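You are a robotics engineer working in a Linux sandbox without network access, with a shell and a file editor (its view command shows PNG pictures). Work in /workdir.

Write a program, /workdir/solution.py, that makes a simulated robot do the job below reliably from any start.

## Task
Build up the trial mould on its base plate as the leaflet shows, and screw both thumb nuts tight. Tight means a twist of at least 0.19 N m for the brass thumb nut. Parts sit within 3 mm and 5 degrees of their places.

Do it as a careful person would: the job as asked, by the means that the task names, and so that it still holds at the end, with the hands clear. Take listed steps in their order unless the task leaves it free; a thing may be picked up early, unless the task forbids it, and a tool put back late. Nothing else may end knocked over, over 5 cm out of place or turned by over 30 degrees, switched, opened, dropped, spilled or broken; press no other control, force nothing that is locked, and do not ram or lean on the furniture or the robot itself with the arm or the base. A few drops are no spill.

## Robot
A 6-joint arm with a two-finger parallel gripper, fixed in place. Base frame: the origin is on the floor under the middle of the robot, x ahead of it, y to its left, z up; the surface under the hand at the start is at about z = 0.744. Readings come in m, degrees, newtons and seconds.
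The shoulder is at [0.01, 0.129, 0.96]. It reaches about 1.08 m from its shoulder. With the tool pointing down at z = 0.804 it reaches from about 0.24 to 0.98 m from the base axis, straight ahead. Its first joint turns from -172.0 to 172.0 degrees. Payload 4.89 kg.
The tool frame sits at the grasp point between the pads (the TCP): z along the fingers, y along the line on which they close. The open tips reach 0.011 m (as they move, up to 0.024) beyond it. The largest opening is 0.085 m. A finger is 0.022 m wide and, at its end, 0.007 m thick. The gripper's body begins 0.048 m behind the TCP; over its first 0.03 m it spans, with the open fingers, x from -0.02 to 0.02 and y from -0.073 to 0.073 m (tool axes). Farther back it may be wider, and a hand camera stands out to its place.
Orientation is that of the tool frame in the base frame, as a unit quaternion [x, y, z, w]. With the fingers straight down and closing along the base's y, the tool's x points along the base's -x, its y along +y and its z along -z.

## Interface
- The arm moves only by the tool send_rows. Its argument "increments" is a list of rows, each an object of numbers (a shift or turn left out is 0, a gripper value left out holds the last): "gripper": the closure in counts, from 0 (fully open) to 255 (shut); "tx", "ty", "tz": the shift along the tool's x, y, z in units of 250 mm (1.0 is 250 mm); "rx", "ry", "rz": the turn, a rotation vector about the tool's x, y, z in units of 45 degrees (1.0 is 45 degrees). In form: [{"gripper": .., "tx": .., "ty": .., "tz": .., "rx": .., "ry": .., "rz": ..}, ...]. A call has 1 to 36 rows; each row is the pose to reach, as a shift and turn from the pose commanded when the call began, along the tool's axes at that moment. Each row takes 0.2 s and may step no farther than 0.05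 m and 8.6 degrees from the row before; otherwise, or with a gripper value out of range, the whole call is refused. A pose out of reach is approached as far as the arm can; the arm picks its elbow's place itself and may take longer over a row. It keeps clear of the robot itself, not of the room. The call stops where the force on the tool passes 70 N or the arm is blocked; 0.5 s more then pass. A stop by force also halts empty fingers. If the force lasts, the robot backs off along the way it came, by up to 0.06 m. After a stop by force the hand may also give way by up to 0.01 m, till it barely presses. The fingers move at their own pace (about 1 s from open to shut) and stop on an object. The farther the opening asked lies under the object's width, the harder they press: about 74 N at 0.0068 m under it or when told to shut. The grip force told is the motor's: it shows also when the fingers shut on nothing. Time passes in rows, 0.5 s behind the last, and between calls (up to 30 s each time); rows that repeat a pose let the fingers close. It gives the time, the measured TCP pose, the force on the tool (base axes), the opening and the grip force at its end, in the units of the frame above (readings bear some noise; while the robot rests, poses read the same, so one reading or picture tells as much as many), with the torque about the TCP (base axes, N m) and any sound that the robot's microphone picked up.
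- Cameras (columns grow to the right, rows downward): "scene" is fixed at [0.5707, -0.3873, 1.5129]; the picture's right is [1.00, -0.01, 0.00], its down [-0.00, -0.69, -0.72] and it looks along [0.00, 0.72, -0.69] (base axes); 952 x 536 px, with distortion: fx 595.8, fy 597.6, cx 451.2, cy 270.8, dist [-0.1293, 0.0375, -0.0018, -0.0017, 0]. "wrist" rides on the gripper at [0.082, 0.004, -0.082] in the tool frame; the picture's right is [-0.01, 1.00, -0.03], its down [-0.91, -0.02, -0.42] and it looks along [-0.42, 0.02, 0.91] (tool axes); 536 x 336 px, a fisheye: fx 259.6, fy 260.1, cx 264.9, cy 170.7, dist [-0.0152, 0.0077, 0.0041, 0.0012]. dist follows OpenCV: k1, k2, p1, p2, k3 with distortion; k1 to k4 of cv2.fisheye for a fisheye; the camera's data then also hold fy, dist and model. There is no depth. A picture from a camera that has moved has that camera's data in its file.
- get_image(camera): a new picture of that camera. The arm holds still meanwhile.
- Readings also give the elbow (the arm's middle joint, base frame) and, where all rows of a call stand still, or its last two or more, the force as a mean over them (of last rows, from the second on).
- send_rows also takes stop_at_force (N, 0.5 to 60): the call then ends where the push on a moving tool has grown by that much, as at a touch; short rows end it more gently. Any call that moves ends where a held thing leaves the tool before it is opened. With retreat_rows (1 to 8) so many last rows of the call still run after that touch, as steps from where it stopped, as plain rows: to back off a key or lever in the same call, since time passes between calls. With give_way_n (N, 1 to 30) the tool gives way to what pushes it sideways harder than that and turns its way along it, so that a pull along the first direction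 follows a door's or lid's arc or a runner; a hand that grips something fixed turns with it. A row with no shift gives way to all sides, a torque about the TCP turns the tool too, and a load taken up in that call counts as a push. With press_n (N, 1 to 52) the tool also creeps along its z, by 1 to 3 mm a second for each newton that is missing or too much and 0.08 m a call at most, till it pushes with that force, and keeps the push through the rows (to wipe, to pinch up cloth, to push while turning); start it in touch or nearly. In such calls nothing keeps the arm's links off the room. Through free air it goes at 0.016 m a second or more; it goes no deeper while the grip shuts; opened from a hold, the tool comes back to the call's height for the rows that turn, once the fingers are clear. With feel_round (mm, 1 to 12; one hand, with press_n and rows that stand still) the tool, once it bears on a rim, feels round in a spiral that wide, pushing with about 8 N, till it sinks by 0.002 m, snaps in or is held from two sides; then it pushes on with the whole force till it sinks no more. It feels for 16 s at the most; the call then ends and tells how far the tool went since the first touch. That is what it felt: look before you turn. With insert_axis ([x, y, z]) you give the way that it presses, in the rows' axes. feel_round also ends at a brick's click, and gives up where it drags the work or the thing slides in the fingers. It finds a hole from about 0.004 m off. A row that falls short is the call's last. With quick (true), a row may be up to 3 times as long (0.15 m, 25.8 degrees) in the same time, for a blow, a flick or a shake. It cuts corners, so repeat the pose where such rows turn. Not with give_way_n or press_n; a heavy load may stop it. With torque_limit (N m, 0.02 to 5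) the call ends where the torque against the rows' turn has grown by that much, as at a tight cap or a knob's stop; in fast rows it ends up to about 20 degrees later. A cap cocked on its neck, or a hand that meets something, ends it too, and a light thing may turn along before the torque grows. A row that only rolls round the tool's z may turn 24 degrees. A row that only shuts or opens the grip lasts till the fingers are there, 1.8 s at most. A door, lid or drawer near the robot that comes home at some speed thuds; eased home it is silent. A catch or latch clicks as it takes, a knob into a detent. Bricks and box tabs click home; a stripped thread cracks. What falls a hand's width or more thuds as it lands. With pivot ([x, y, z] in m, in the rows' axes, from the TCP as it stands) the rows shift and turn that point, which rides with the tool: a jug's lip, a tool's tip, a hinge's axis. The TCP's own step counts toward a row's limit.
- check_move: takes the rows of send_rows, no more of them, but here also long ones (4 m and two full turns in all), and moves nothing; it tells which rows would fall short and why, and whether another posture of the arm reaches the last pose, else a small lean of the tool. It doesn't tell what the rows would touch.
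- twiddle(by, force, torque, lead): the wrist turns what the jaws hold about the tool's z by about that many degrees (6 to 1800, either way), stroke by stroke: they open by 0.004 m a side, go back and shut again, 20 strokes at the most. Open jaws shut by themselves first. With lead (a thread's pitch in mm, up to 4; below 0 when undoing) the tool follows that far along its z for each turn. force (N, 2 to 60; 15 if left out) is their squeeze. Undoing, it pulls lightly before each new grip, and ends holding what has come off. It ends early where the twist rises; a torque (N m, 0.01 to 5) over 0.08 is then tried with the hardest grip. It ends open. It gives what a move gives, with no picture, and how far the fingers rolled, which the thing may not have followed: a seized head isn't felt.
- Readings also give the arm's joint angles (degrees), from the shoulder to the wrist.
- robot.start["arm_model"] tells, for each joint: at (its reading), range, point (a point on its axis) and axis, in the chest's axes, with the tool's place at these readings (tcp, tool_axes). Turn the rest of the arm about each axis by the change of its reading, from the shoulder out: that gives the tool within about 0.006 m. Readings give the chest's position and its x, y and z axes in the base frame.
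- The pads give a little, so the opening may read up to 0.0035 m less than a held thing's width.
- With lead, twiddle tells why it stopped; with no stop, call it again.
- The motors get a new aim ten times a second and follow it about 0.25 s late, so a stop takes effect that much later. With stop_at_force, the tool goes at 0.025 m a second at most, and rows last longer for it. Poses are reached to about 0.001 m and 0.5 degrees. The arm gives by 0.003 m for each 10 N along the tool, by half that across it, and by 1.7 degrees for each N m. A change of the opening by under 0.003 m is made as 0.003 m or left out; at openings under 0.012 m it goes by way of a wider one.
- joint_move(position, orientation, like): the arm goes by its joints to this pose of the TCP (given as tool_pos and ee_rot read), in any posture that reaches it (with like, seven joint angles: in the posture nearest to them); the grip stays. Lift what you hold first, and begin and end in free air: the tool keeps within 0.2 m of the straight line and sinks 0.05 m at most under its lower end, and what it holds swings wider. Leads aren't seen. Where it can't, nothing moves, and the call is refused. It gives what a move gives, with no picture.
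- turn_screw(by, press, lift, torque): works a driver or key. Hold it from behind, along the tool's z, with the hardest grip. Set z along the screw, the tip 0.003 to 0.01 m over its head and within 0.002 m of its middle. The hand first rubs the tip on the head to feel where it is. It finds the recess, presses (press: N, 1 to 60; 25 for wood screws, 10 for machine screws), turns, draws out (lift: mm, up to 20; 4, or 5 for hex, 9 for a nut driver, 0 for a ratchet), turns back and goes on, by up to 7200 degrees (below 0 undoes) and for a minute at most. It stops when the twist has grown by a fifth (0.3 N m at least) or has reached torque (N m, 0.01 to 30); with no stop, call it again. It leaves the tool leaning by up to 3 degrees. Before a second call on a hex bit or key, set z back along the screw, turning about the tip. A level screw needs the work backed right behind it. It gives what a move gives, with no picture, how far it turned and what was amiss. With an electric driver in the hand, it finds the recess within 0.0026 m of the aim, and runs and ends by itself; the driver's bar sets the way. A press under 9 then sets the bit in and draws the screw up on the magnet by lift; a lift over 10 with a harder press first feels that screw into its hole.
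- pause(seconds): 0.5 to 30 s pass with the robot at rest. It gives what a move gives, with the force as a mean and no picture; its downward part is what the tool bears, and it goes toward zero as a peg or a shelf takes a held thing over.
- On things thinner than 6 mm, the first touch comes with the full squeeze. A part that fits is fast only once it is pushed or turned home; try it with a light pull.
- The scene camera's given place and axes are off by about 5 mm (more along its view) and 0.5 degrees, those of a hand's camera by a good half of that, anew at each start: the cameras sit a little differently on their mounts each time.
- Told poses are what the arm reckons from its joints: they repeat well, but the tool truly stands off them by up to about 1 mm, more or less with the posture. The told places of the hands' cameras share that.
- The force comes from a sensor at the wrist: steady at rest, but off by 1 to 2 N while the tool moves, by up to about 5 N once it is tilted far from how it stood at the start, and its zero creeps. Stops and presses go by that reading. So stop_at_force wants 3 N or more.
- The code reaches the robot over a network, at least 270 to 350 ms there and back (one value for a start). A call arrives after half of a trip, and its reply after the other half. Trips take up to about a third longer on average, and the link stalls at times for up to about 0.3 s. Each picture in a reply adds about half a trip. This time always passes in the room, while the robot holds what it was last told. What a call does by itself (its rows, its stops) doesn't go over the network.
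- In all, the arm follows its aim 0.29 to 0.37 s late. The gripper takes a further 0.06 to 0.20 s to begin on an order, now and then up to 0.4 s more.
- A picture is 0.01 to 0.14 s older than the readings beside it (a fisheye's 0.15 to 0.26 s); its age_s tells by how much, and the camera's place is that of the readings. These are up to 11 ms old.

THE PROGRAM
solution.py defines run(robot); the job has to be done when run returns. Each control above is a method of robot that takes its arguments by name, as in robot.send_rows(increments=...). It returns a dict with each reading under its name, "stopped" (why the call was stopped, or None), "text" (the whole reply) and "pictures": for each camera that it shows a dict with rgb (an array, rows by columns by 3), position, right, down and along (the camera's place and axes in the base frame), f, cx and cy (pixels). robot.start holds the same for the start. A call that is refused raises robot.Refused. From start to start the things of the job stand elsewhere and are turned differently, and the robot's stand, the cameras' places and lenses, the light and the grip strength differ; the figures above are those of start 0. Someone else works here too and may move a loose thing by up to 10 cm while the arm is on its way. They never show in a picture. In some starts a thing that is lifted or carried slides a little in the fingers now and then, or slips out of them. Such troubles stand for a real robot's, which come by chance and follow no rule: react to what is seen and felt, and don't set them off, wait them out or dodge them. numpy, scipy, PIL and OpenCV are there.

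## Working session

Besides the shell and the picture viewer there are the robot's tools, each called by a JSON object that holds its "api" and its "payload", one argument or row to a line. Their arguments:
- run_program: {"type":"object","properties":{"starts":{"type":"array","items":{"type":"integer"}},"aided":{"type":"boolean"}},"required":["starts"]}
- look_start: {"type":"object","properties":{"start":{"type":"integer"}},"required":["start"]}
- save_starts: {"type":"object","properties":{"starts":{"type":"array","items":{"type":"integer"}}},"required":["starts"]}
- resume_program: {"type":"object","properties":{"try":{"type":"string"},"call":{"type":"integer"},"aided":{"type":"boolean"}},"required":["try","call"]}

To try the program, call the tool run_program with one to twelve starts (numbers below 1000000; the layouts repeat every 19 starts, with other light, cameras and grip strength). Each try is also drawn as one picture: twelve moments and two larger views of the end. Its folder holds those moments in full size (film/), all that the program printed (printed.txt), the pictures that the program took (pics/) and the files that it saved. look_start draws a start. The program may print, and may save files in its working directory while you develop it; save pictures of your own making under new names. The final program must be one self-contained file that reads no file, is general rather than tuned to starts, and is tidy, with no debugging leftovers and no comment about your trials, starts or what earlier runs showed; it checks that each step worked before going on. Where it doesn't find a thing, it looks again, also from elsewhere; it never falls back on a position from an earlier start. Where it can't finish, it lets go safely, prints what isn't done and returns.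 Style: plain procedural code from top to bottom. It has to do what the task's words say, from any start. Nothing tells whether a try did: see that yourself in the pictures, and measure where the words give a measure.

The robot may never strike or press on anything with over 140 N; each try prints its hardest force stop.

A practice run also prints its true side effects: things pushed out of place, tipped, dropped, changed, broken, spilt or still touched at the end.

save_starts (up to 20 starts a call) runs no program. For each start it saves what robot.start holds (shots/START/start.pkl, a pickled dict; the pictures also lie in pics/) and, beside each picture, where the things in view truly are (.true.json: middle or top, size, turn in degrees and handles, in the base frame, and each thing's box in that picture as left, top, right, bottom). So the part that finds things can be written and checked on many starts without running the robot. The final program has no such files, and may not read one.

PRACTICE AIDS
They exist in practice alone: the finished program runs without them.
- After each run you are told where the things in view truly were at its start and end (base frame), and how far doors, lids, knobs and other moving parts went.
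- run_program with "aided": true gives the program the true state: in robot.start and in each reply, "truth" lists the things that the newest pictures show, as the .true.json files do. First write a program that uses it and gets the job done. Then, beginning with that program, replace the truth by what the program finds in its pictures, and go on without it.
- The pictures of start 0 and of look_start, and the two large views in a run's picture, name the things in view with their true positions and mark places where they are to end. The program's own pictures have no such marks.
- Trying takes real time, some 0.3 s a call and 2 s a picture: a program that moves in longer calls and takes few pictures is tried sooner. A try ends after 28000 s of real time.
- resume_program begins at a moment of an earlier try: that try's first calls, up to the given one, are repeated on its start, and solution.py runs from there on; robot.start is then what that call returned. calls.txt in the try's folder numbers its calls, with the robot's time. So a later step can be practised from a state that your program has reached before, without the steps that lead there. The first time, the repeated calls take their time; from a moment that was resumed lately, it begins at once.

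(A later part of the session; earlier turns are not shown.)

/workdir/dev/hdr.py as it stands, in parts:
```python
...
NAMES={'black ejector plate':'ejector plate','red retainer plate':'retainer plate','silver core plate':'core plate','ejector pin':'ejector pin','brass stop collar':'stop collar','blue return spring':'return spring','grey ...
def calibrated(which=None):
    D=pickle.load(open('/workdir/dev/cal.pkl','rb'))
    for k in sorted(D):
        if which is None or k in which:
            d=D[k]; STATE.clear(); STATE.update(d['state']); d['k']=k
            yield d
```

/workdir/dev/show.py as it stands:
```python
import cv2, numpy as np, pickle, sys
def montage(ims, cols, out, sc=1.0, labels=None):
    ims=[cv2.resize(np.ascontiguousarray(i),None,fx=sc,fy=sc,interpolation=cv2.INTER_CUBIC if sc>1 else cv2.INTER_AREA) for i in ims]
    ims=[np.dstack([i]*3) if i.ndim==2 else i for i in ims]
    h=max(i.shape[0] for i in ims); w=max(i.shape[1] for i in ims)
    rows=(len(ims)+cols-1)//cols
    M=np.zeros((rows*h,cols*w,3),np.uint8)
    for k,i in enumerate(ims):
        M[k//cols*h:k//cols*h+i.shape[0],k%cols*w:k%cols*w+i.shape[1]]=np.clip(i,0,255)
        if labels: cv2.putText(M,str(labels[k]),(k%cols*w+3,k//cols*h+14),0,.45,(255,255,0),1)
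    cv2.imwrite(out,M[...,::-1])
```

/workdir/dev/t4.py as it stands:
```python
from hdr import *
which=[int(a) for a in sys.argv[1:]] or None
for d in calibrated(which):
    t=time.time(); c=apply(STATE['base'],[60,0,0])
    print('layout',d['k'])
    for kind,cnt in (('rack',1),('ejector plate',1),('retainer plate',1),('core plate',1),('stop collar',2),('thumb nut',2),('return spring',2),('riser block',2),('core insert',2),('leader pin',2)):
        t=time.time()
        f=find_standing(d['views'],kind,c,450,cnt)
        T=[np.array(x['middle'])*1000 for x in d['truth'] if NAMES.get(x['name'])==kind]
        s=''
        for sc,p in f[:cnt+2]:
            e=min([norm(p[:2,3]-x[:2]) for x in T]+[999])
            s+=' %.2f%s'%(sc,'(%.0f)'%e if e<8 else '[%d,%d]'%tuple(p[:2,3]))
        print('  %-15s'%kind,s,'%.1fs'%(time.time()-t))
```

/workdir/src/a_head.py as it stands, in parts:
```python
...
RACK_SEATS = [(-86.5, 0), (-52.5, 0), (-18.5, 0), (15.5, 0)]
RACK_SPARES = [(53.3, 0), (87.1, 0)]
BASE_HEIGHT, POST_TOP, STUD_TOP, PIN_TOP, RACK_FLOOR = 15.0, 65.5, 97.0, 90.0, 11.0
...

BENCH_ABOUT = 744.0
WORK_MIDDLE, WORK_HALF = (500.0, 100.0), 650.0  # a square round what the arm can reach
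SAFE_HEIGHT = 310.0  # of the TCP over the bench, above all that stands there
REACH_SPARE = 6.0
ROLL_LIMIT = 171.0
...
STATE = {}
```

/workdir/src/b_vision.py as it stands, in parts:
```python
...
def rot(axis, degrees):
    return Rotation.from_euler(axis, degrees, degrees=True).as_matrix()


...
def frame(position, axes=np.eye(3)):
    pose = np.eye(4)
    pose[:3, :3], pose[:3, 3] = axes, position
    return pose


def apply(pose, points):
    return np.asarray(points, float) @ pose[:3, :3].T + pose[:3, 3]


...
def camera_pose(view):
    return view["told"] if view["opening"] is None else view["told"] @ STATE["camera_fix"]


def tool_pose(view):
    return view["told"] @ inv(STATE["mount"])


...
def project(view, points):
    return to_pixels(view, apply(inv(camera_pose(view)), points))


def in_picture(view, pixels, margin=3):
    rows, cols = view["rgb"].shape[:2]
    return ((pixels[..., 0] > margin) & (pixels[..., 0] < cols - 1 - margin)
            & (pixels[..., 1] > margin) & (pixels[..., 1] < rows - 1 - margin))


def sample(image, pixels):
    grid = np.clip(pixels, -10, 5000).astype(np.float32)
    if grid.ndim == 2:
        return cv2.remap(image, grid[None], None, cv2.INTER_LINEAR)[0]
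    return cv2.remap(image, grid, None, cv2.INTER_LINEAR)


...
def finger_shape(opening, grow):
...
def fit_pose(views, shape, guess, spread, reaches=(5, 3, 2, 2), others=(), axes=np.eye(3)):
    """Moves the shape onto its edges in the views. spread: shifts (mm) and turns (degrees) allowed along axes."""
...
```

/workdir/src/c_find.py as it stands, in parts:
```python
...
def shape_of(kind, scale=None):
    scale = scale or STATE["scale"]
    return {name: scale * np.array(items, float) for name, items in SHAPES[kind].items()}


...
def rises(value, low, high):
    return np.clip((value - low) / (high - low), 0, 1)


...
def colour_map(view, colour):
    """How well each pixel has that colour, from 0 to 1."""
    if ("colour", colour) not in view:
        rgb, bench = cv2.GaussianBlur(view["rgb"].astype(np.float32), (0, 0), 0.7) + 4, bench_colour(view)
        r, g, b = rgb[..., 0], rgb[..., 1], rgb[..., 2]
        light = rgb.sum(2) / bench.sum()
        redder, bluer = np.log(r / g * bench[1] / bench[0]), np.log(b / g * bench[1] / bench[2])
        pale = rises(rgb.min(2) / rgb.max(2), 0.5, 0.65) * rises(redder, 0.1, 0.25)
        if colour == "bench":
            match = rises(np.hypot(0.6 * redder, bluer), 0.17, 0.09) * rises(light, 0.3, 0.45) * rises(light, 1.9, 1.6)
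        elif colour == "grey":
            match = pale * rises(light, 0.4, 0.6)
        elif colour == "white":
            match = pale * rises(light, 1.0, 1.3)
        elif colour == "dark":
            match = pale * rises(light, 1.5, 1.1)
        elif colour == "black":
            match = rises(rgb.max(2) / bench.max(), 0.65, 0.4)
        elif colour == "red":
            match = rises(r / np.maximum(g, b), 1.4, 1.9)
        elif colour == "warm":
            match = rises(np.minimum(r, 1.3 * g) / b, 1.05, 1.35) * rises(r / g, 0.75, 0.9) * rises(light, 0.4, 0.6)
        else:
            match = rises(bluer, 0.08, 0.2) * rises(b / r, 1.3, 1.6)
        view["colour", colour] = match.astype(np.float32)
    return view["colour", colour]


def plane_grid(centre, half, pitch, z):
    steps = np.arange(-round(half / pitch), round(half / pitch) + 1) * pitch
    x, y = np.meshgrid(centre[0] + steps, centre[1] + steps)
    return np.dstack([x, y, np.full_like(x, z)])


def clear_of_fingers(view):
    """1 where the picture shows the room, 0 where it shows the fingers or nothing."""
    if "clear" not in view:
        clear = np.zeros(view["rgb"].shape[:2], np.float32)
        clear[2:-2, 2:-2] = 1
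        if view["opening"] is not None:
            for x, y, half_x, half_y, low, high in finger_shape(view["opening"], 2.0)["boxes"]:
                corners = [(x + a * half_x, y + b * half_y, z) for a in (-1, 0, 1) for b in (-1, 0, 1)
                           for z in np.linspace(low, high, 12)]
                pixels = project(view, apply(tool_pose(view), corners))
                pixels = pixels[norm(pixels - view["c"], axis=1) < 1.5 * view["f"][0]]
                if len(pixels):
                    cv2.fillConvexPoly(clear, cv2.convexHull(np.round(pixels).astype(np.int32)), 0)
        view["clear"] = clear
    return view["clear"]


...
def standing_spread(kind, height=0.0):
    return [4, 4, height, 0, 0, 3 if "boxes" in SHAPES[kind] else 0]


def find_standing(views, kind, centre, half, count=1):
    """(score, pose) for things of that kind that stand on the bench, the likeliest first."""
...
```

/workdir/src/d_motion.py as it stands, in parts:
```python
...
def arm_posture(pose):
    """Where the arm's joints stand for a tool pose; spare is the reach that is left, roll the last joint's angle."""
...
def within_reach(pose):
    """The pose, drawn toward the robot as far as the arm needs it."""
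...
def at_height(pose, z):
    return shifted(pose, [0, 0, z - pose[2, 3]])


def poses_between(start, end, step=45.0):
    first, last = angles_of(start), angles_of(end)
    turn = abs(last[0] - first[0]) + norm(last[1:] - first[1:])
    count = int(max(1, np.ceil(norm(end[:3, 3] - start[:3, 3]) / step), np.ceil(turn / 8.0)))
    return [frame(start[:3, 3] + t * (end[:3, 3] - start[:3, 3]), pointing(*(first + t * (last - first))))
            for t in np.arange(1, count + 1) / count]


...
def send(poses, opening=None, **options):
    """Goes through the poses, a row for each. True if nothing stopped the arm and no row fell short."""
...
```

```bash
cd /workdir/dev && sed -i "s/x\['middle'\]/x['centre']/" t4.py && (python3 t4.py 0 1 2 3 > /tmp/a & python3 t4.py 4 5 6 7 > /tmp/b; wait; cat /tmp/a /tmp/b)
```

```text
layout 0
  rack             0.56[811,236] 0.42[780,254] 0.42[843,217] 1.2s
  ejector plate    0.73(1) 0.35[399,556] 0.32[323,613] 3.3s
  retainer plate   0.88(1) 0.40[411,677] 0.39[482,737] 3.2s
  core plate       0.77(0) 0.33[803,493] 0.33[782,516] 0.9s
  stop collar      0.85(1) 0.83(0) 0.45[409,385] 0.43[752,188] 0.6s
  thumb nut        0.87[752,189] 0.86[409,385] 0.44[748,11] 0.36[642,257] 0.4s
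  return spring    0.71(1) 0.68(1) 0.5s
  riser block      0.80(1) 0.77(1) 0.38[1000,771] 0.33[251,540] 1.6s
  core insert      0.82(1) 0.80(1) 0.37[806,509] 0.33[903,790] 1.1s
  leader pin       0.77(1) 0.73[822,385] 0.41[227,146] 0.41[595,176] 1.4s
layout 1
  rack             0.61[841,303] 0.50[863,276] 0.49[819,331] 1.0s
  ejector plate    0.74(1) 0.34[409,706] 0.32[321,734] 2.7s
  retainer plate   0.89(1) 0.37[306,556] 0.37[372,492] 2.7s
  core plate       0.82(1) 0.29[805,613] 0.28[672,620] 0.8s
  stop collar      0.90(1) 0.87(1) 0.49[847,442] 0.41[708,330] 0.5s
  thumb nut        0.87[708,330] 0.87[846,441] 0.46[758,79] 0.43[632,146] 0.4s
  return spring    0.78(0) 0.74(1) 0.5s
  riser block      0.79(0) 0.79(1) 0.38[855,564] 0.35[903,823] 1.3s
  core insert      0.87(1) 0.85(1) 0.32[845,579] 0.31[821,607] 1.0s
  leader pin       0.82(1) 0.64[703,524] 0.48[236,278] 0.47[288,214] 1.5s
layout 2
  rack             0.57[758,329] 0.48[783,309] 0.44[731,350] 1.0s
  ejector plate    0.70(1) 0.32[382,791] 0.25[441,722] 2.6s
  retainer plate   0.86(0) 0.38[511,645] 0.36[570,578] 2.6s
  core plate       0.82(0) 0.35[236,666] 0.32[790,584] 0.9s
  stop collar      0.85(1) 0.84(1) 0.44[575,572] 0.43[506,650] 0.5s
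  thumb nut        0.87[786,239] 0.86[594,132] 0.43[731,469] 0.42[696,481] 0.4s
  return spring    0.64(1) 0.59(1) 0.5s
  riser block      0.80(1) 0.76(1) 0.35[971,873] 0.34[205,659] 1.5s
  core insert      0.85(0) 0.83(0) 0.35[801,583] 0.32[534,196] 1.1s
  leader pin       0.80(1) 0.73[936,272] 0.53[442,715] 0.45[182,278] 1.6s
layout 3
  rack             0.56[843,414] 0.46[872,393] 0.44[813,438] 1.2s
  ejector plate    0.70(1) 0.31[656,669] 0.29[750,637] 3.1s
  retainer plate   0.87(1) 0.39[379,517] 0.36[420,607] 3.0s
  core plate       0.83(0) 0.34[289,688] 0.26[826,694] 0.9s
  stop collar      0.86(2) 0.85(2) 0.42[401,534] 0.42[423,614] 0.5s
  thumb nut        0.86[863,273] 0.86[901,226] 0.43[835,184] 0.40[714,441] 0.4s
  return spring    0.70(1) 0.68(1) 0.17[792,250] 0.14[532,295] 0.5s
  riser block      0.81(2) 0.80(2) 0.32[537,270] 0.32[516,283] 1.6s
  core insert      0.84(2) 0.81(1) 0.32[835,665] 0.32[584,386] 1.2s
  leader pin       0.78[794,253] 0.69(1) 0.37[532,289] 0.32[569,299] 1.6s
layout 4
  rack             0.61[851,353] 0.51[818,365] 0.49[883,342] 1.2s
  ejector plate    0.75(1) 0.35[308,564] 0.33[401,563] 2.8s
  retainer plate   0.85(1) 0.37[469,673] 0.36[384,710] 2.8s
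  core plate       0.82(1) 0.33[497,798] 0.33[477,823] 0.9s
  stop collar      0.86(1) 0.76(1) 0.46[797,575] 0.45[475,671] 0.5s
  thumb nut        0.88[795,576] 0.83[943,554] 0.37[728,278] 0.37[977,783] 0.4s
  return spring    0.62(1) 0.60(2) 0.18[991,491] 0.5s
  riser block      0.80(1) 0.80(1) 0.35[608,618] 0.33[441,870] 1.5s
  core insert      0.83(1) 0.83(1) 0.34[572,387] 0.32[447,686] 1.1s
  leader pin       0.80(1) 0.72[629,253] 0.41[513,432] 0.39[270,342] 1.5s
layout 5
  rack             0.59[723,332] 0.50[744,303] 0.46[703,360] 1.1s
  ejector plate    0.78(0) 0.33[329,604] 0.33[270,523] 2.9s
  retainer plate   0.89(0) 0.39[482,750] 0.38[491,652] 2.8s
  core plate       0.85(1) 0.33[165,664] 0.32[149,694] 0.8s
  stop collar      0.89(0) 0.89(0) 0.44[497,727] 0.43[471,724] 0.5s
  thumb nut        0.89[643,578] 0.87[561,347] 0.40[833,374] 0.34[480,757] 0.4s
  return spring    0.73(1) 0.67(1) 0.5s
  riser block      0.86(1) 0.80(0) 0.36[576,513] 0.35[811,851] 1.5s
  core insert      0.88(0) 0.84(1) 0.35[750,613] 0.30[968,436] 1.1s
  leader pin       0.81(1) 0.80[623,379] 0.47[151,283] 0.45[166,324] 1.5s
layout 6
  rack             0.59[801,316] 0.49[833,315] 0.43[868,312] 1.0s
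  ejector plate    0.76(0) 0.33[473,336] 0.32[436,253] 2.7s
  retainer plate   0.89(1) 0.40[356,650] 0.38[304,723] 2.7s
  core plate       0.84(1) 0.34[249,490] 0.32[233,517] 0.9s
  stop collar      0.88(1) 0.86(1) 0.47[361,645] 0.46[300,729] 0.5s
  thumb nut        0.90[777,188] 0.88[560,187] 0.39[596,217] 0.35[574,137] 0.4s
  return spring    0.72(0) 0.67(1) 0.5s
  riser block      0.84(0) 0.84(0) 0.36[779,819] 0.34[789,774] 1.5s
  core insert      0.87(1) 0.86(1) 0.33[319,706] 0.32[345,670] 1.1s
  leader pin       0.82(0) 0.74[681,478] 0.54[193,234] 0.46[252,188] 1.7s
layout 7
  rack             0.57[788,410] 0.47[754,412] 0.46[818,408] 1.2s
  ejector plate    0.63(1) 0.31[849,672] 0.31[872,654] 2.7s
  retainer plate   0.83(2) 0.38[510,832] 0.35[434,868] 2.6s
  core plate       0.83(2) 0.31[321,733] 0.30[293,750] 0.8s
  stop collar      0.82(1) 0.79(1) 0.54[953,284] 0.50[707,202] 0.5s
  thumb nut        0.85[707,203] 0.83[952,285] 0.44[612,677] 0.43[916,828] 0.4s
  return spring    0.56(1) 0.50(1) 0.19[700,976] 0.5s
  riser block      0.78(1) 0.77(1) 0.39[932,949] 0.39[417,690] 1.4s
  core insert      0.82(1) 0.74(2) 0.31[456,430] 0.30[451,860] 1.1s
  leader pin       0.78(1) 0.67[770,566] 0.39[315,282] 0.34[753,321] 1.6s
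```

```bash
cd /workdir/dev && cat > t4.py <<'EOF'
from hdr import *
which=[int(a) for a in sys.argv[2:]] or None
out={}
for d in calibrated(which):
    c=apply(STATE['base'],[60,0,0]); s='%2d '%d['k']; out[d['k']]={}
    for kind,cnt in (('rack',1),('ejector plate',1),('retainer plate',1),('core plate',1),('stop collar',2),('thumb nut',2),('return spring',2),('riser block',2),('core insert',2),('leader pin',2)):
        f=find_standing(d['views'],kind,c,450,cnt)
        T=[np.array(x['centre'])*1000 for x in d['truth'] if NAMES.get(x['name'])==kind]
        ok=all(min(norm(p[:2,3]-x[:2]) for _,p in f[:cnt])<4 for x in T)
        s+=' %s %.2f/%.2f%s'%(kind[:2]+kind.split()[-1][0],f[cnt-1][0],f[cnt][0] if len(f)>cnt else 0,'' if ok else '!!')
        out[d['k']][kind]=[p for _,p in f[:cnt]]
    print(s,flush=True)
pickle.dump(out,open(sys.argv[1],'wb'))
EOF
(OMP_NUM_THREADS=1 python3 t4.py /tmp/fa.pkl 0 1 2 3 4 5 6 7 8 9 > /tmp/a & OMP_NUM_THREADS=1 python3 t4.py /tmp/fb.pkl 10 11 12 13 14 15 16 17 18 > /tmp/b; wait; cat /tmp/a /tmp/b); python3 -c "
import pickle; a=pickle.load(open('/tmp/fa.pkl','rb')); a.update(pickle.load(open('/tmp/fb.pkl','rb'))); pickle.dump(a,open('found.pkl','wb'))"
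```

```text
 0  rar 0.56/0.42 ejp 0.73/0.35 rep 0.88/0.40 cop 0.77/0.33 stc 0.83/0.45 thn 0.86/0.44 res 0.68/0.00 rib 0.77/0.38 coi 0.80/0.37 lep 0.73/0.41
 1  rar 0.61/0.50 ejp 0.74/0.34 rep 0.89/0.37 cop 0.82/0.29 stc 0.87/0.49 thn 0.87/0.46 res 0.74/0.00 rib 0.79/0.38 coi 0.85/0.32 lep 0.64/0.48
 2  rar 0.57/0.48 ejp 0.70/0.32 rep 0.86/0.38 cop 0.82/0.35 stc 0.84/0.44 thn 0.86/0.43 res 0.59/0.00 rib 0.76/0.35 coi 0.83/0.35 lep 0.73/0.53
 3  rar 0.56/0.46 ejp 0.70/0.31 rep 0.87/0.39 cop 0.83/0.34 stc 0.85/0.42 thn 0.86/0.43 res 0.68/0.17 rib 0.80/0.32 coi 0.81/0.32 lep 0.69/0.37
 4  rar 0.61/0.51 ejp 0.75/0.35 rep 0.85/0.37 cop 0.82/0.33 stc 0.76/0.46 thn 0.83/0.37 res 0.60/0.18 rib 0.80/0.35 coi 0.83/0.34 lep 0.72/0.41
 5  rar 0.59/0.50 ejp 0.78/0.33 rep 0.89/0.39 cop 0.85/0.33 stc 0.89/0.44 thn 0.87/0.40 res 0.67/0.00 rib 0.80/0.36 coi 0.84/0.35 lep 0.80/0.47
 6  rar 0.59/0.49 ejp 0.76/0.33 rep 0.89/0.40 cop 0.84/0.34 stc 0.86/0.47 thn 0.88/0.39 res 0.67/0.00 rib 0.84/0.36 coi 0.86/0.33 lep 0.74/0.54
 7  rar 0.57/0.47 ejp 0.63/0.31 rep 0.83/0.38 cop 0.83/0.31 stc 0.79/0.54 thn 0.83/0.44 res 0.50/0.19 rib 0.77/0.39 coi 0.74/0.31 lep 0.67/0.39
 8  rar 0.60/0.47 ejp 0.67/0.30 rep 0.90/0.36 cop 0.76/0.29 stc 0.83/0.45 thn 0.85/0.49 res 0.67/0.23 rib 0.76/0.35 coi 0.85/0.34 lep 0.79/0.44
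 9  rar 0.59/0.48 ejp 0.71/0.31 rep 0.87/0.37 cop 0.80/0.34 stc 0.77/0.45 thn 0.87/0.43 res 0.51/0.15 rib 0.78/0.41 coi 0.81/0.32 lep 0.63/0.47
10  rar 0.60/0.49 ejp 0.71/0.31 rep 0.87/0.37 cop 0.83/0.31 stc 0.82/0.44 thn 0.88/0.42 res 0.68/0.00 rib 0.75/0.36 coi 0.84/0.36 lep 0.64/0.37
11  rar 0.59/0.50 ejp 0.76/0.33 rep 0.91/0.42 cop 0.86/0.32 stc 0.87/0.44 thn 0.89/0.45 res 0.68/0.17 rib 0.81/0.35 coi 0.85/0.34 lep 0.63/0.44
12  rar 0.58/0.47 ejp 0.67/0.31 rep 0.84/0.36 cop 0.77/0.31 stc 0.78/0.51 thn 0.85/0.44 res 0.61/0.14 rib 0.66/0.29 coi 0.79/0.33 lep 0.60/0.44
13  rar 0.61/0.50 ejp 0.64/0.29 rep 0.86/0.40 cop 0.77/0.33 stc 0.85/0.52 thn 0.88/0.43 res 0.60/0.16 rib 0.74/0.39 coi 0.82/0.33 lep 0.61/0.43
14  rar 0.59/0.46 ejp 0.75/0.33 rep 0.90/0.38 cop 0.87/0.34 stc 0.87/0.44 thn 0.85/0.41 res 0.67/0.16 rib 0.83/0.35 coi 0.84/0.33 lep 0.68/0.38
15  rar 0.59/0.46 ejp 0.64/0.25 rep 0.84/0.38 cop 0.78/0.30 stc 0.76/0.48 thn 0.82/0.44 res 0.58/0.15 rib 0.73/0.31 coi 0.79/0.35 lep 0.72/0.44
16  rar 0.60/0.48 ejp 0.72/0.31 rep 0.85/0.40 cop 0.76/0.34 stc 0.79/0.47 thn 0.85/0.43 res 0.55/0.00 rib 0.72/0.35 coi 0.78/0.32 lep 0.76/0.46
17  rar 0.58/0.47 ejp 0.69/0.34 rep 0.86/0.38 cop 0.81/0.32 stc 0.84/0.44 thn 0.85/0.43 res 0.52/0.00 rib 0.78/0.38 coi 0.79/0.31 lep 0.77/0.43
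18  rar 0.58/0.47 ejp 0.67/0.26 rep 0.83/0.37 cop 0.75/0.28 stc 0.83/0.45 thn 0.82/0.44 res 0.55/0.00 rib 0.75/0.36 coi 0.80/0.33 lep 0.72/0.46
```

```bash
cd /workdir && cat > dev/t5.py <<'EOF'
from hdr import *
def corners_of(shape):
    out=[]
    for x,y,hx,hy,lo,hi in shape.get('boxes',[]):
        out.append(np.array([(x+a*hx,y+b*hy,z) for a in(-1,0,1) for b in(-1,0,1) for z in(lo,hi)]))
    ang=np.arange(12)*np.pi/6
    for x,y,r0,r1,lo,hi in shape.get('cones',[]):
        out.append(np.array([(x+r*np.cos(a),y+r*np.sin(a),z) for a in ang for r,z in((r0,lo),(r1,hi))]))
    return out
def carve(views, things, centre, half=600, pitch=8):
    fields=[]
    for view in views:
        free=(colour_map(view,'bench')>0.4).astype(np.uint8)
        known=np.zeros_like(free)
        for shape,pose in things:
            for c in corners_of(shape):
                px=project(view,apply(pose,c))
                px=px[in_picture(view,px,-40)]
                if len(px): cv2.fillConvexPoly(known,cv2.convexHull(np.round(px).astype(np.int32)),1)
        free|=cv2.dilate(known,np.ones((7,7)))
        free=cv2.morphologyEx(free,cv2.MORPH_CLOSE,np.ones((2,2)))*(clear_of_fingers(view)>0)
        fields.append(cv2.distanceTransform(free,cv2.DIST_L2,3))
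    top=None
    for z in np.arange(0,290,10.):
        grid=plane_grid(centre,half,pitch,STATE['bench']+z)
        free=np.zeros(grid.shape[:2],bool)
        for view,field in zip(views,fields):
            free|=sample(field,project(view,grid))*norm(grid-camera_pose(view)[:3,3],axis=2)>0.7*pitch*view['f'][0]
        if top is None:
            top=np.zeros(free.shape,np.float32)
            lab,n=ndimage.label(free); big=lab==np.bincount(lab[free]).argmax()
            hull=np.zeros(free.shape,np.uint8); cv2.fillConvexPoly(hull,cv2.convexHull(np.argwhere(big)[:,::-1].astype(np.int32)),1)
        top[~free&(hull>0)]=z+10
    return top,hull
F=pickle.load(open('found.pkl','rb')); ims=[]; labs=[]
for d in calibrated([int(a) for a in sys.argv[1:]]):
    things=[(shape_of(k),p) for k,ps in F[d['k']].items() for p in ps]+[(shape_of('base'),STATE['base'])]
    c=apply(STATE['base'],[60,0,0]); t=time.time()
    top,hull=carve(d['views']+d['close'],things,c); print(time.time()-t)
    g=plane_grid(c,600,8/3,STATE['bench']); acc=0; tot=0
    for v in d['views']:
        px=project(v,g); w=sample(clear_of_fingers(v),px)/norm(g-camera_pose(v)[:3,3],axis=2)**14*1e36
        acc=acc+sample(v['rgb'],px)*w[...,None]; tot=tot+w
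    im=(acc/np.maximum(tot,1e-12)[...,None])[::-1]
    hm=cv2.applyColorMap((top*255/290).astype(np.uint8),cv2.COLORMAP_TURBO)[...,::-1]*hull[...,None]
    ims+=[im.astype(np.uint8),cv2.resize(hm[::-1],im.shape[:2],interpolation=cv2.INTER_NEAREST)]; labs+=[d['k'],'']
montage(ims,4,'../v/a.png',1,labs)
EOF
cd dev && python3 t5.py 0 1 2 3 4 5
```

```text
1.0634596347808838
1.0747995376586914
1.0752544403076172
1.0653324127197266
1.0920634269714355
1.102654218673706
```

View /workdir/v/a.png

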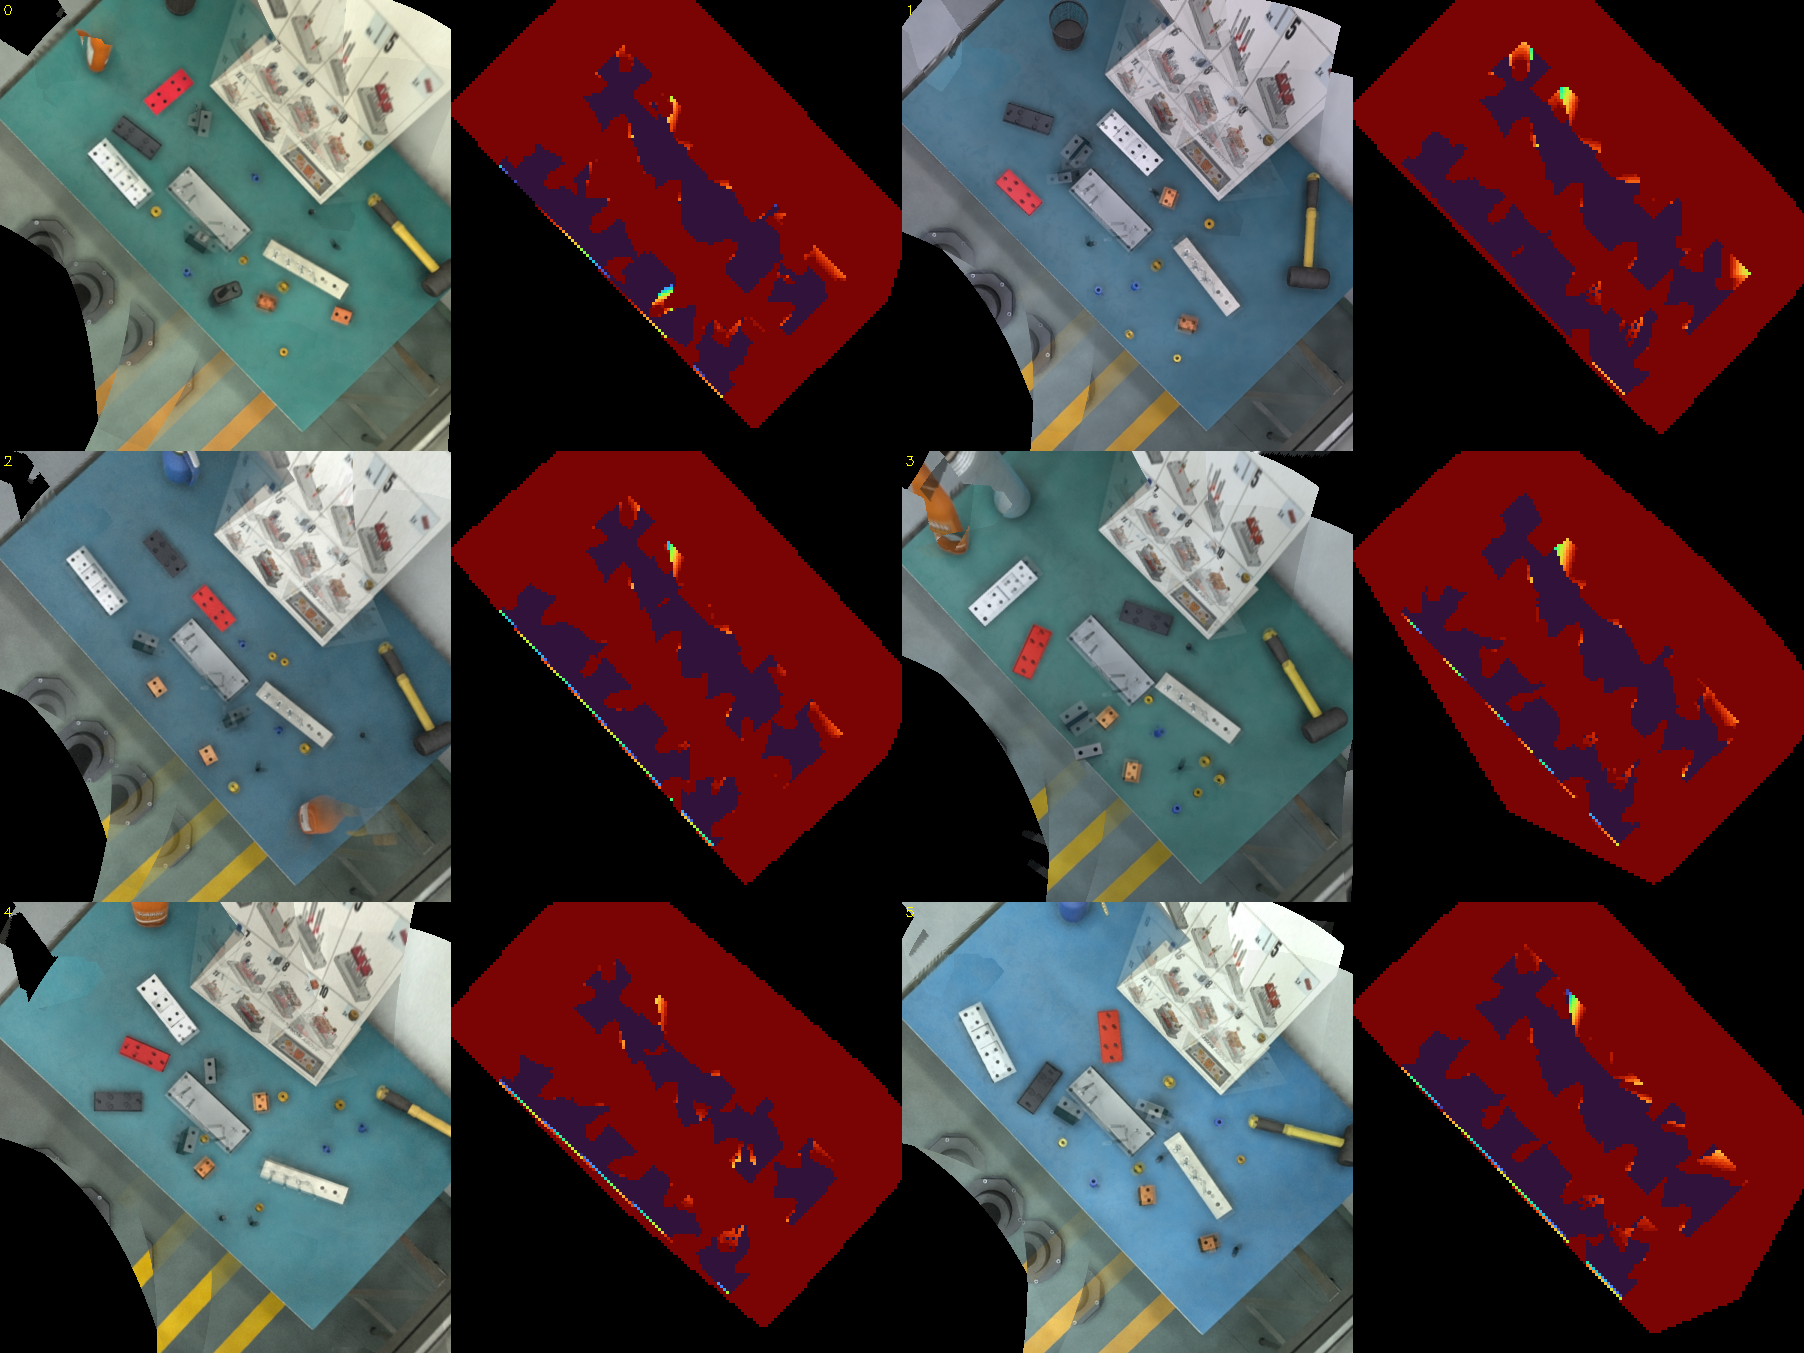

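```bash
cd /workdir/dev && python3 - <<'EOF'
s=open('t5.py').read()
s=s.replace("""        top[~free&(hull>0)]=z+10""","""            solid=~free&(cv2.erode(hull,np.ones((5,5)))>0); foot=ndimage.binary_dilation(solid,iterations=3)
        solid=~free&foot&ndimage.binary_dilation(solid)
        top[solid]=z+10""").replace("(top*255/290)","(top*255/300)")
open('t5.py','w').write(s)
EOF
python3 t5.py 0 1 2 3 4 5 >/dev/null; cp ../v/a.png ../v/b.png; python3 - <<'EOF'
s=open('t5.py').read()
s=s.replace("montage(ims,4,'../v/a.png',1,labs)","montage(ims,6,'../v/a.png',.7,labs)")
open('t5.py','w').write(s)
EOF
python3 t5.py 6 7 8 9 10 11 12 13 14 15 16 17 18 0 3 > /dev/null
```

```text
(no output)
```

View /workdir/v/a.png

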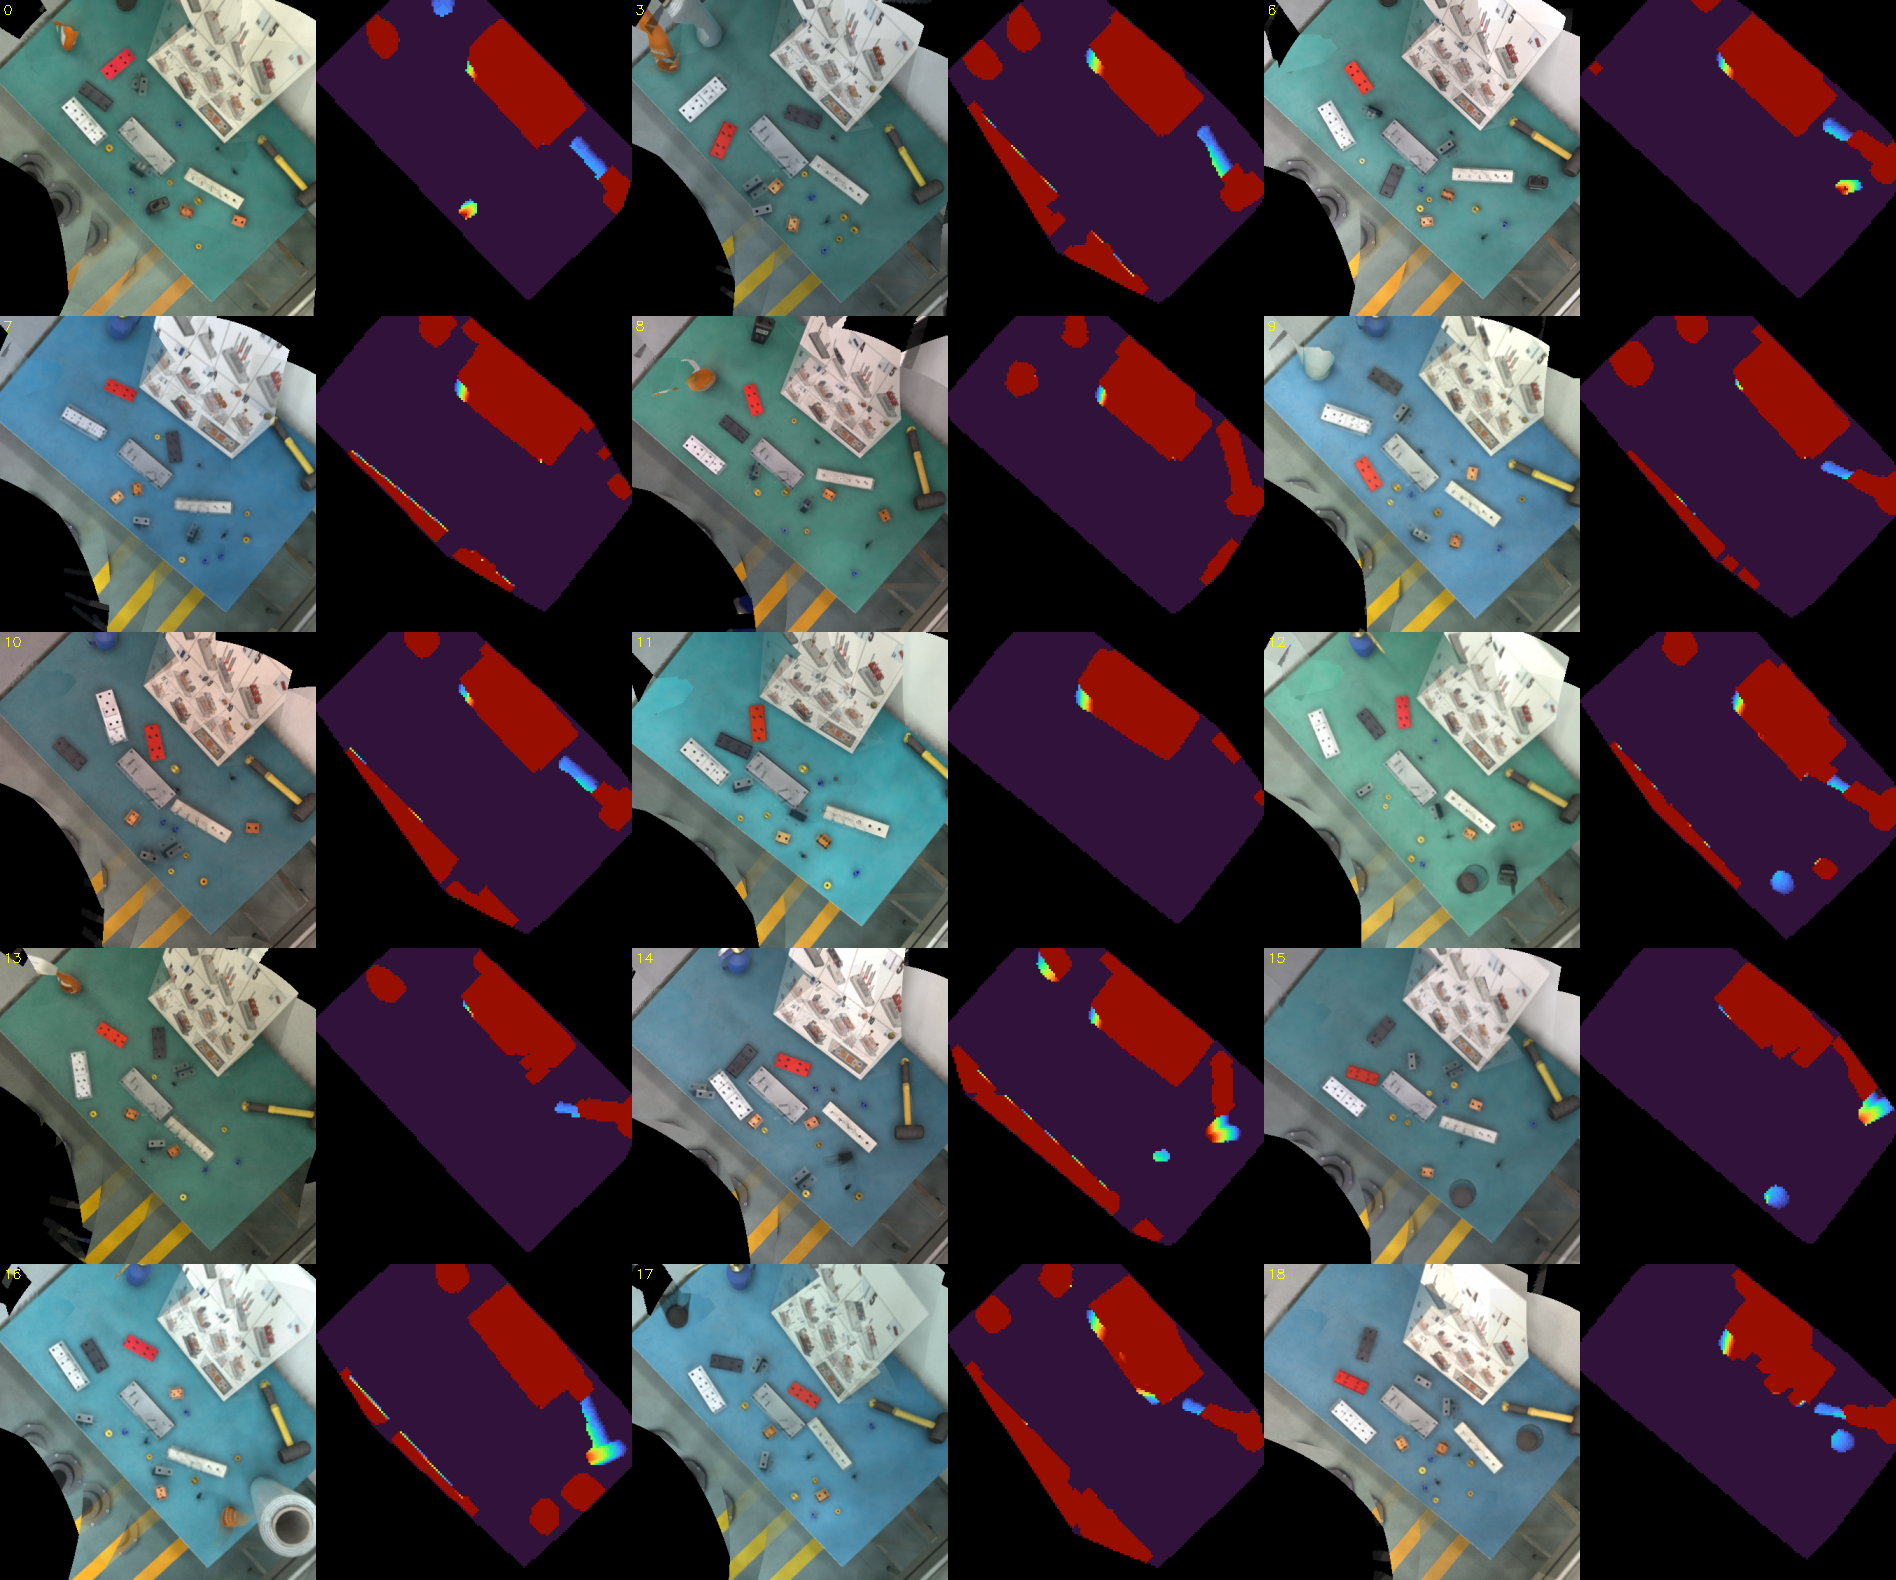

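```bash
cd /workdir && cat > src/f_room.py <<'EOF'
# ---------------------------------------------------------------- keeping clear of things

def assembly_shape():
    """The base plate with what has been fitted to it, as one shape in the base plate's frame."""
    whole = {name: list(shape_of("base").get(name, [])) for name in ("boxes", "cones", "holes")}
    for kind, seat in STATE["fitted"]:
        x, y, z = seat[:3, 3]
        for name, items in shape_of(kind).items():
            whole[name] += list(items + ([x, y, z, 0] if name == "holes" else [x, y, 0, 0, z, z]))
    return whole


def known_things(but=None):
    """(shape, pose) of the mould, the rack and the loose parts."""
    return [(assembly_shape(), STATE["base"])] + [(shape_of(part["kind"]), part["pose"])
                                                  for part in STATE["loose"] if part is not but]


def blocks_of(shape):
    """(middle, half sizes, whether it is round) for each of a shape's bodies."""
    return ([((x, y, (low + high) / 2), (a, b, (high - low) / 2), False) for x, y, a, b, low, high in shape.get("boxes", [])]
            + [((x, y, (low + high) / 2), (max(a, b), max(a, b), (high - low) / 2), True)
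               for x, y, a, b, low, high in shape.get("cones", [])])


def block_points(middle, half, pitch):
    """Points on the faces of a box."""
    steps = [np.linspace(-1, 1, int(np.ceil(2 * size / pitch)) + 1) for size in half]
    cube = np.stack(np.meshgrid(*steps), -1).reshape(-1, 3)
    return middle + cube[np.abs(cube).max(1) == 1] * half


def silhouettes(view, things):
    mask = np.zeros(view["rgb"].shape[:2], np.uint8)
    for shape, pose in things:
        for middle, half, _ in blocks_of(shape):
            pixels = project(view, apply(pose, block_points(middle, half, 15)))
            pixels = pixels[norm(pixels - view["c"], axis=1) < 1.5 * view["f"][0]]
            if len(pixels):
                cv2.fillConvexPoly(mask, cv2.convexHull(np.round(pixels).astype(np.int32)), 1)
    return mask


def map_clutter(views):
    """Maps how far each spot lies from the bench's edge, and from the foot of anything that isn't of the kit."""
    grid = plane_grid(STATE["base"][:2, 3], WORK_HALF, MAP_PITCH, STATE["bench"])
    bare, known, seen = (np.zeros(grid.shape[:2]) for _ in range(3))
    for view in views:
        pixels = project(view, grid)
        clear = sample(clear_of_fingers(view), pixels) > 0.99
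        covered = sample(cv2.dilate(silhouettes(view, known_things()), np.ones((7, 7))), pixels) > 0
        bare += clear * sample(colour_map(view, "bench"), pixels)
        known += clear & covered
        seen += clear
    labels, _ = ndimage.label(ndimage.binary_opening(bare > 0.8 * seen + 0.01, iterations=3))
    cells = np.argwhere(labels == np.bincount(labels[labels > 0], minlength=2).argmax())
    top = cv2.fillConvexPoly(np.zeros(labels.shape, np.uint8), cv2.convexHull(cells[:, ::-1].astype(np.int32)), 1)
    inside = MAP_PITCH * ndimage.distance_transform_edt(top)
    feet = (bare + known < np.minimum(1.3, 0.5 * seen + 0.01)) & (inside > 15)
    feet = ndimage.binary_opening(ndimage.binary_closing(feet), np.ones((4, 4)))
    away = ndimage.distance_transform_edt(~feet) - ndimage.distance_transform_edt(feet) if feet.any() else 99 + 0 * seen
    STATE["map"] = {"corner": grid[0, 0, :2], "edge": inside.astype(np.float32),
                    "clutter": (MAP_PITCH * away).astype(np.float32)}


def from_map(layer, points):
    cells = (np.asarray(points)[:, :2] - STATE["map"]["corner"]) / MAP_PITCH
    return sample(STATE["map"][layer], np.clip(cells, 0, len(STATE["map"][layer]) - 1))


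def hand_balls(opening, held=None):
    """x, y, z and radius of balls that cover the hand and what it holds, in the tool's frame."""
    points = [block_points(middle, half, 8 if half[0] < 15 else 14) for middle, half, _ in blocks_of(finger_shape(opening, 0))]
    points += [block_points(middle, half, 14) for middle, half, _ in blocks_of(HAND)]
    if held:
        points += [apply(held["pose"], block_points(middle, half, 14)) for middle, half, _ in blocks_of(shape_of(held["kind"]))]
    points = np.concatenate(points)
    return np.vstack([np.column_stack([points, np.zeros(len(points))]), [(0, 0, z, 40) for z in (-140, -170, -200)]])


def body_balls(pose, hand):
    """The hand's balls at that tool pose, and more for the wrist and the forearm."""
    arm = arm_posture(pose)
    joints = [arm["hand"], arm["middle"], arm["hand"] + 40 * pose[:3, 2], arm["wrist"] - 30 * arm["side"]]
    joints += [arm["wrist"] + t * (arm[end] - arm["wrist"]) for end in ("middle", "elbow") for t in (0.15, 0.3, 0.5)]
    return np.vstack([apply(pose, hand[:, :3]), joints]), np.append(hand[:, 3], np.full(len(joints), 48.0))


def gap_to_things(points, radii, things):
    gap = 99.0
    for shape, pose in things:
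        blocks = blocks_of(shape)
        size = max(norm(middle) + norm(half) for middle, half, _ in blocks)
        near = norm(points - pose[:3, 3], axis=1) - radii < size + 40
        if near.any():
            local = apply(inv(pose), points[near])
            for middle, half, is_round in blocks:
                off = np.abs(local - middle)
                if is_round:
                    off[:, 0], off[:, 1] = np.hypot(off[:, 0], off[:, 1]), 0
                gap = min(gap, (norm(np.maximum(off - half, 0), axis=1) - radii[near]).min())
    return gap


def gap_to_clutter(points, radii):
    """All that isn't of the kit is taken to be as tall as the tallest thing that the hand can pass over."""
    return (np.maximum(from_map("clutter", points), points[:, 2] - STATE["bench"] - CLUTTER_HEIGHT) - radii).min()


def gaps(pose, hand, things):
    points, radii = body_balls(pose, hand)
    return gap_to_things(points, radii, things), gap_to_clutter(points, radii)


def travel(goal, opening=None):
    """Goes up, across and down to the goal, as low as the things on the way allow."""
    start, things = STATE["aim"], known_things()
    hand = hand_balls(max(STATE["opening"], opening or 0), STATE["held"])
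    ceiling = STATE["bench"] + CLUTTER_HEIGHT + 25 + hand[:, 2].max()
    for height in np.append(np.arange(max(start[2, 3], goal[2, 3]), ceiling, 20), ceiling):
        ends = [within_reach(at_height(pose, height)) for pose in (start, goal)]
        wanted = min(40, *(gaps(pose, hand, [])[1] - 6 for pose in ends))
        way = (gaps(within_reach(pose), hand, things) for pose in [ends[0]] + poses_between(*ends, 20.0))
        if all(to_things > 18 and to_clutter > wanted for to_things, to_clutter in way):
            break
    corners = [start, *ends, goal]
    legs = [poses_between(a, b, 38.0) for a, b in zip(corners, corners[1:])]
    return send([within_reach(pose) for leg in legs for pose in leg + leg[-1:]], opening)


EOF
python3 - <<'EOF'
s=open('src/a_head.py').read()
s=s.replace("""SAFE_HEIGHT = 310.0  # of the TCP over the bench, above all that stands there
""","""CLUTTER_HEIGHT = 265.0
SAFE_HEIGHT = 310.0  # of the TCP over the bench, above all that stands there
MAP_PITCH = 5.0
""").replace("""
BENCH_ABOUT =""","""HAND = {"boxes": [(0, 0, 20, 40, -78, -50), (0, 0, 32, 40, -110, -78), (81.5, 0, 16.5, 15, -118, -85),
                  (-45, 0, 13, 20, -125, -88)]}

BENCH_ABOUT =""")
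open('src/a_head.py','w').write(s)
s=open('src/c_find.py').read()
s=s.replace("rises(np.hypot(0.6 * redder, bluer), 0.17, 0.09) * rises(light, 0.3, 0.45) * rises(light, 1.9, 1.6)","rises(np.hypot(0.6 * redder, bluer), 0.15, 0.08) * rises(light, 0.42, 0.55) * rises(light, 1.9, 1.6)")
a=s.index("        if view[\"opening\"] is not None:\n            for x, y, half_x"); b=s.index("        view[\"clear\"] = clear")
s=s[:a]+"""        if view["opening"] is not None:
            clear *= 1 - silhouettes(view, [(finger_shape(view["opening"], 2.0), tool_pose(view))])
"""+s[b:]
open('src/c_find.py','w').write(s)
EOF
cat >> dev/hdr.py <<'EOF'
def worlds(which=None):
    F=pickle.load(open('/workdir/dev/found.pkl','rb'))
    for d in calibrated(which):
        STATE.update(fitted=[],held=None,loose=[dict(kind=k,pose=p) for k,ps in F[d['k']].items() for p in ps])
        map_clutter(d['views']+d['close'])
        yield d
def mosaic(views,c,half,pitch):
    g=plane_grid(c,half,pitch,STATE['bench']); acc=0; tot=0
    for v in views:
        px=project(v,g); w=sample(clear_of_fingers(v),px)/norm(g-camera_pose(v)[:3,3],axis=2)**14*1e36
        acc=acc+sample(v['rgb'],px)*w[...,None]; tot=tot+w
    return (acc/np.maximum(tot,1e-12)[...,None]).astype(np.uint8)
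EOF
cat > dev/t5.py <<'EOF'
from hdr import *
ims=[]; labs=[]
for d in worlds():
    im=mosaic(d['views'],STATE['base'][:2,3],650,5/1.4)
    for layer,col,lev in(('clutter',(255,0,0),1),('edge',(255,255,0),1)):
        m=cv2.resize(STATE['map'][layer],im.shape[:2])<lev
        im[m^ndimage.binary_erosion(m,border_value=1)]=col
    ims.append(im[::-1]); labs.append(d['k'])
    rack=[p for p in STATE['loose'] if p['kind']=='rack'][0]['pose']
    near=sorted(d['views'],key=lambda v:norm(v['told'][:3,3]-rack[:3,3]))[:4]
    s=''
    for turn in(0,180):
        r=rack@frame([0,0,0],rot('z',turn)); r,a=fit_pose(near,shape_of('rack'),r,standing_spread('rack'),(3,2,2))
        s+=' | %.2f:'%a
        for x,y in RACK_SEATS+RACK_SPARES:
            s+=' %.2f'%fit_pose(near,shape_of('ejector pin'),r@frame(STATE['scale']*np.array([x,y,RACK_FLOOR])),[1,1,0,0,0,0],(2,2),[(shape_of('rack'),r)])[1]
    print(d['k'],s)
montage(ims,5,'../v/a.png',1,labs)
EOF
cd dev; python3 t5.py
```

```text
0  | 0.56: 0.22 0.18 0.61 0.56 0.60 0.61 | 0.76: 0.62 0.62 0.58 0.61 0.18 0.24
1  | 0.62: 0.17 0.18 0.65 0.69 0.65 0.71 | 0.81: 0.70 0.66 0.69 0.65 0.20 0.17
2  | 0.55: 0.23 0.24 0.64 0.66 0.68 0.69 | 0.67: 0.68 0.68 0.68 0.65 0.23 0.23
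3  | 0.54: 0.18 0.19 0.64 0.66 0.59 0.68 | 0.70: 0.68 0.58 0.67 0.64 0.18 0.18
4  | 0.57: 0.26 0.20 0.62 0.62 0.60 0.63 | 0.79: 0.64 0.59 0.62 0.63 0.21 0.26
5  | 0.59: 0.20 0.19 0.71 0.69 0.69 0.69 | 0.79: 0.69 0.69 0.69 0.71 0.20 0.20
6  | 0.59: 0.20 0.17 0.66 0.63 0.68 0.71 | 0.73: 0.71 0.68 0.65 0.66 0.18 0.20
7  | 0.54: 0.21 0.23 0.63 0.60 0.61 0.64 | 0.72: 0.65 0.62 0.61 0.63 0.23 0.21
8  | 0.58: 0.18 0.23 0.69 0.68 0.69 0.73 | 0.73: 0.73 0.70 0.70 0.70 0.23 0.18
9  | 0.58: 0.23 0.18 0.62 0.63 0.59 0.65 | 0.73: 0.66 0.59 0.64 0.62 0.18 0.23
10  | 0.57: 0.21 0.17 0.62 0.60 0.56 0.58 | 0.79: 0.58 0.62 0.59 0.61 0.18 0.22
11  | 0.59: 0.15 0.17 0.60 0.64 0.64 0.68 | 0.80: 0.67 0.65 0.65 0.61 0.17 0.15
12  | 0.53: 0.21 0.23 0.59 0.60 0.61 0.62 | 0.65: 0.61 0.61 0.61 0.61 0.23 0.21
13  | 0.59: 0.25 0.25 0.66 0.61 0.67 0.67 | 0.76: 0.67 0.67 0.62 0.66 0.25 0.25
14  | 0.59: 0.17 0.26 0.63 0.62 0.70 0.68 | 0.77: 0.68 0.70 0.65 0.64 0.27 0.18
15  | 0.54: 0.19 0.20 0.65 0.62 0.62 0.60 | 0.71: 0.61 0.62 0.62 0.66 0.21 0.19
16  | 0.55: 0.20 0.21 0.63 0.62 0.58 0.54 | 0.72: 0.54 0.59 0.62 0.64 0.22 0.21
17  | 0.53: 0.20 0.20 0.49 0.60 0.60 0.71 | 0.63: 0.70 0.60 0.63 0.58 0.20 0.23
18  | 0.56: 0.20 0.22 0.60 0.56 0.56 0.64 | 0.69: 0.64 0.57 0.56 0.59 0.22 0.20
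```

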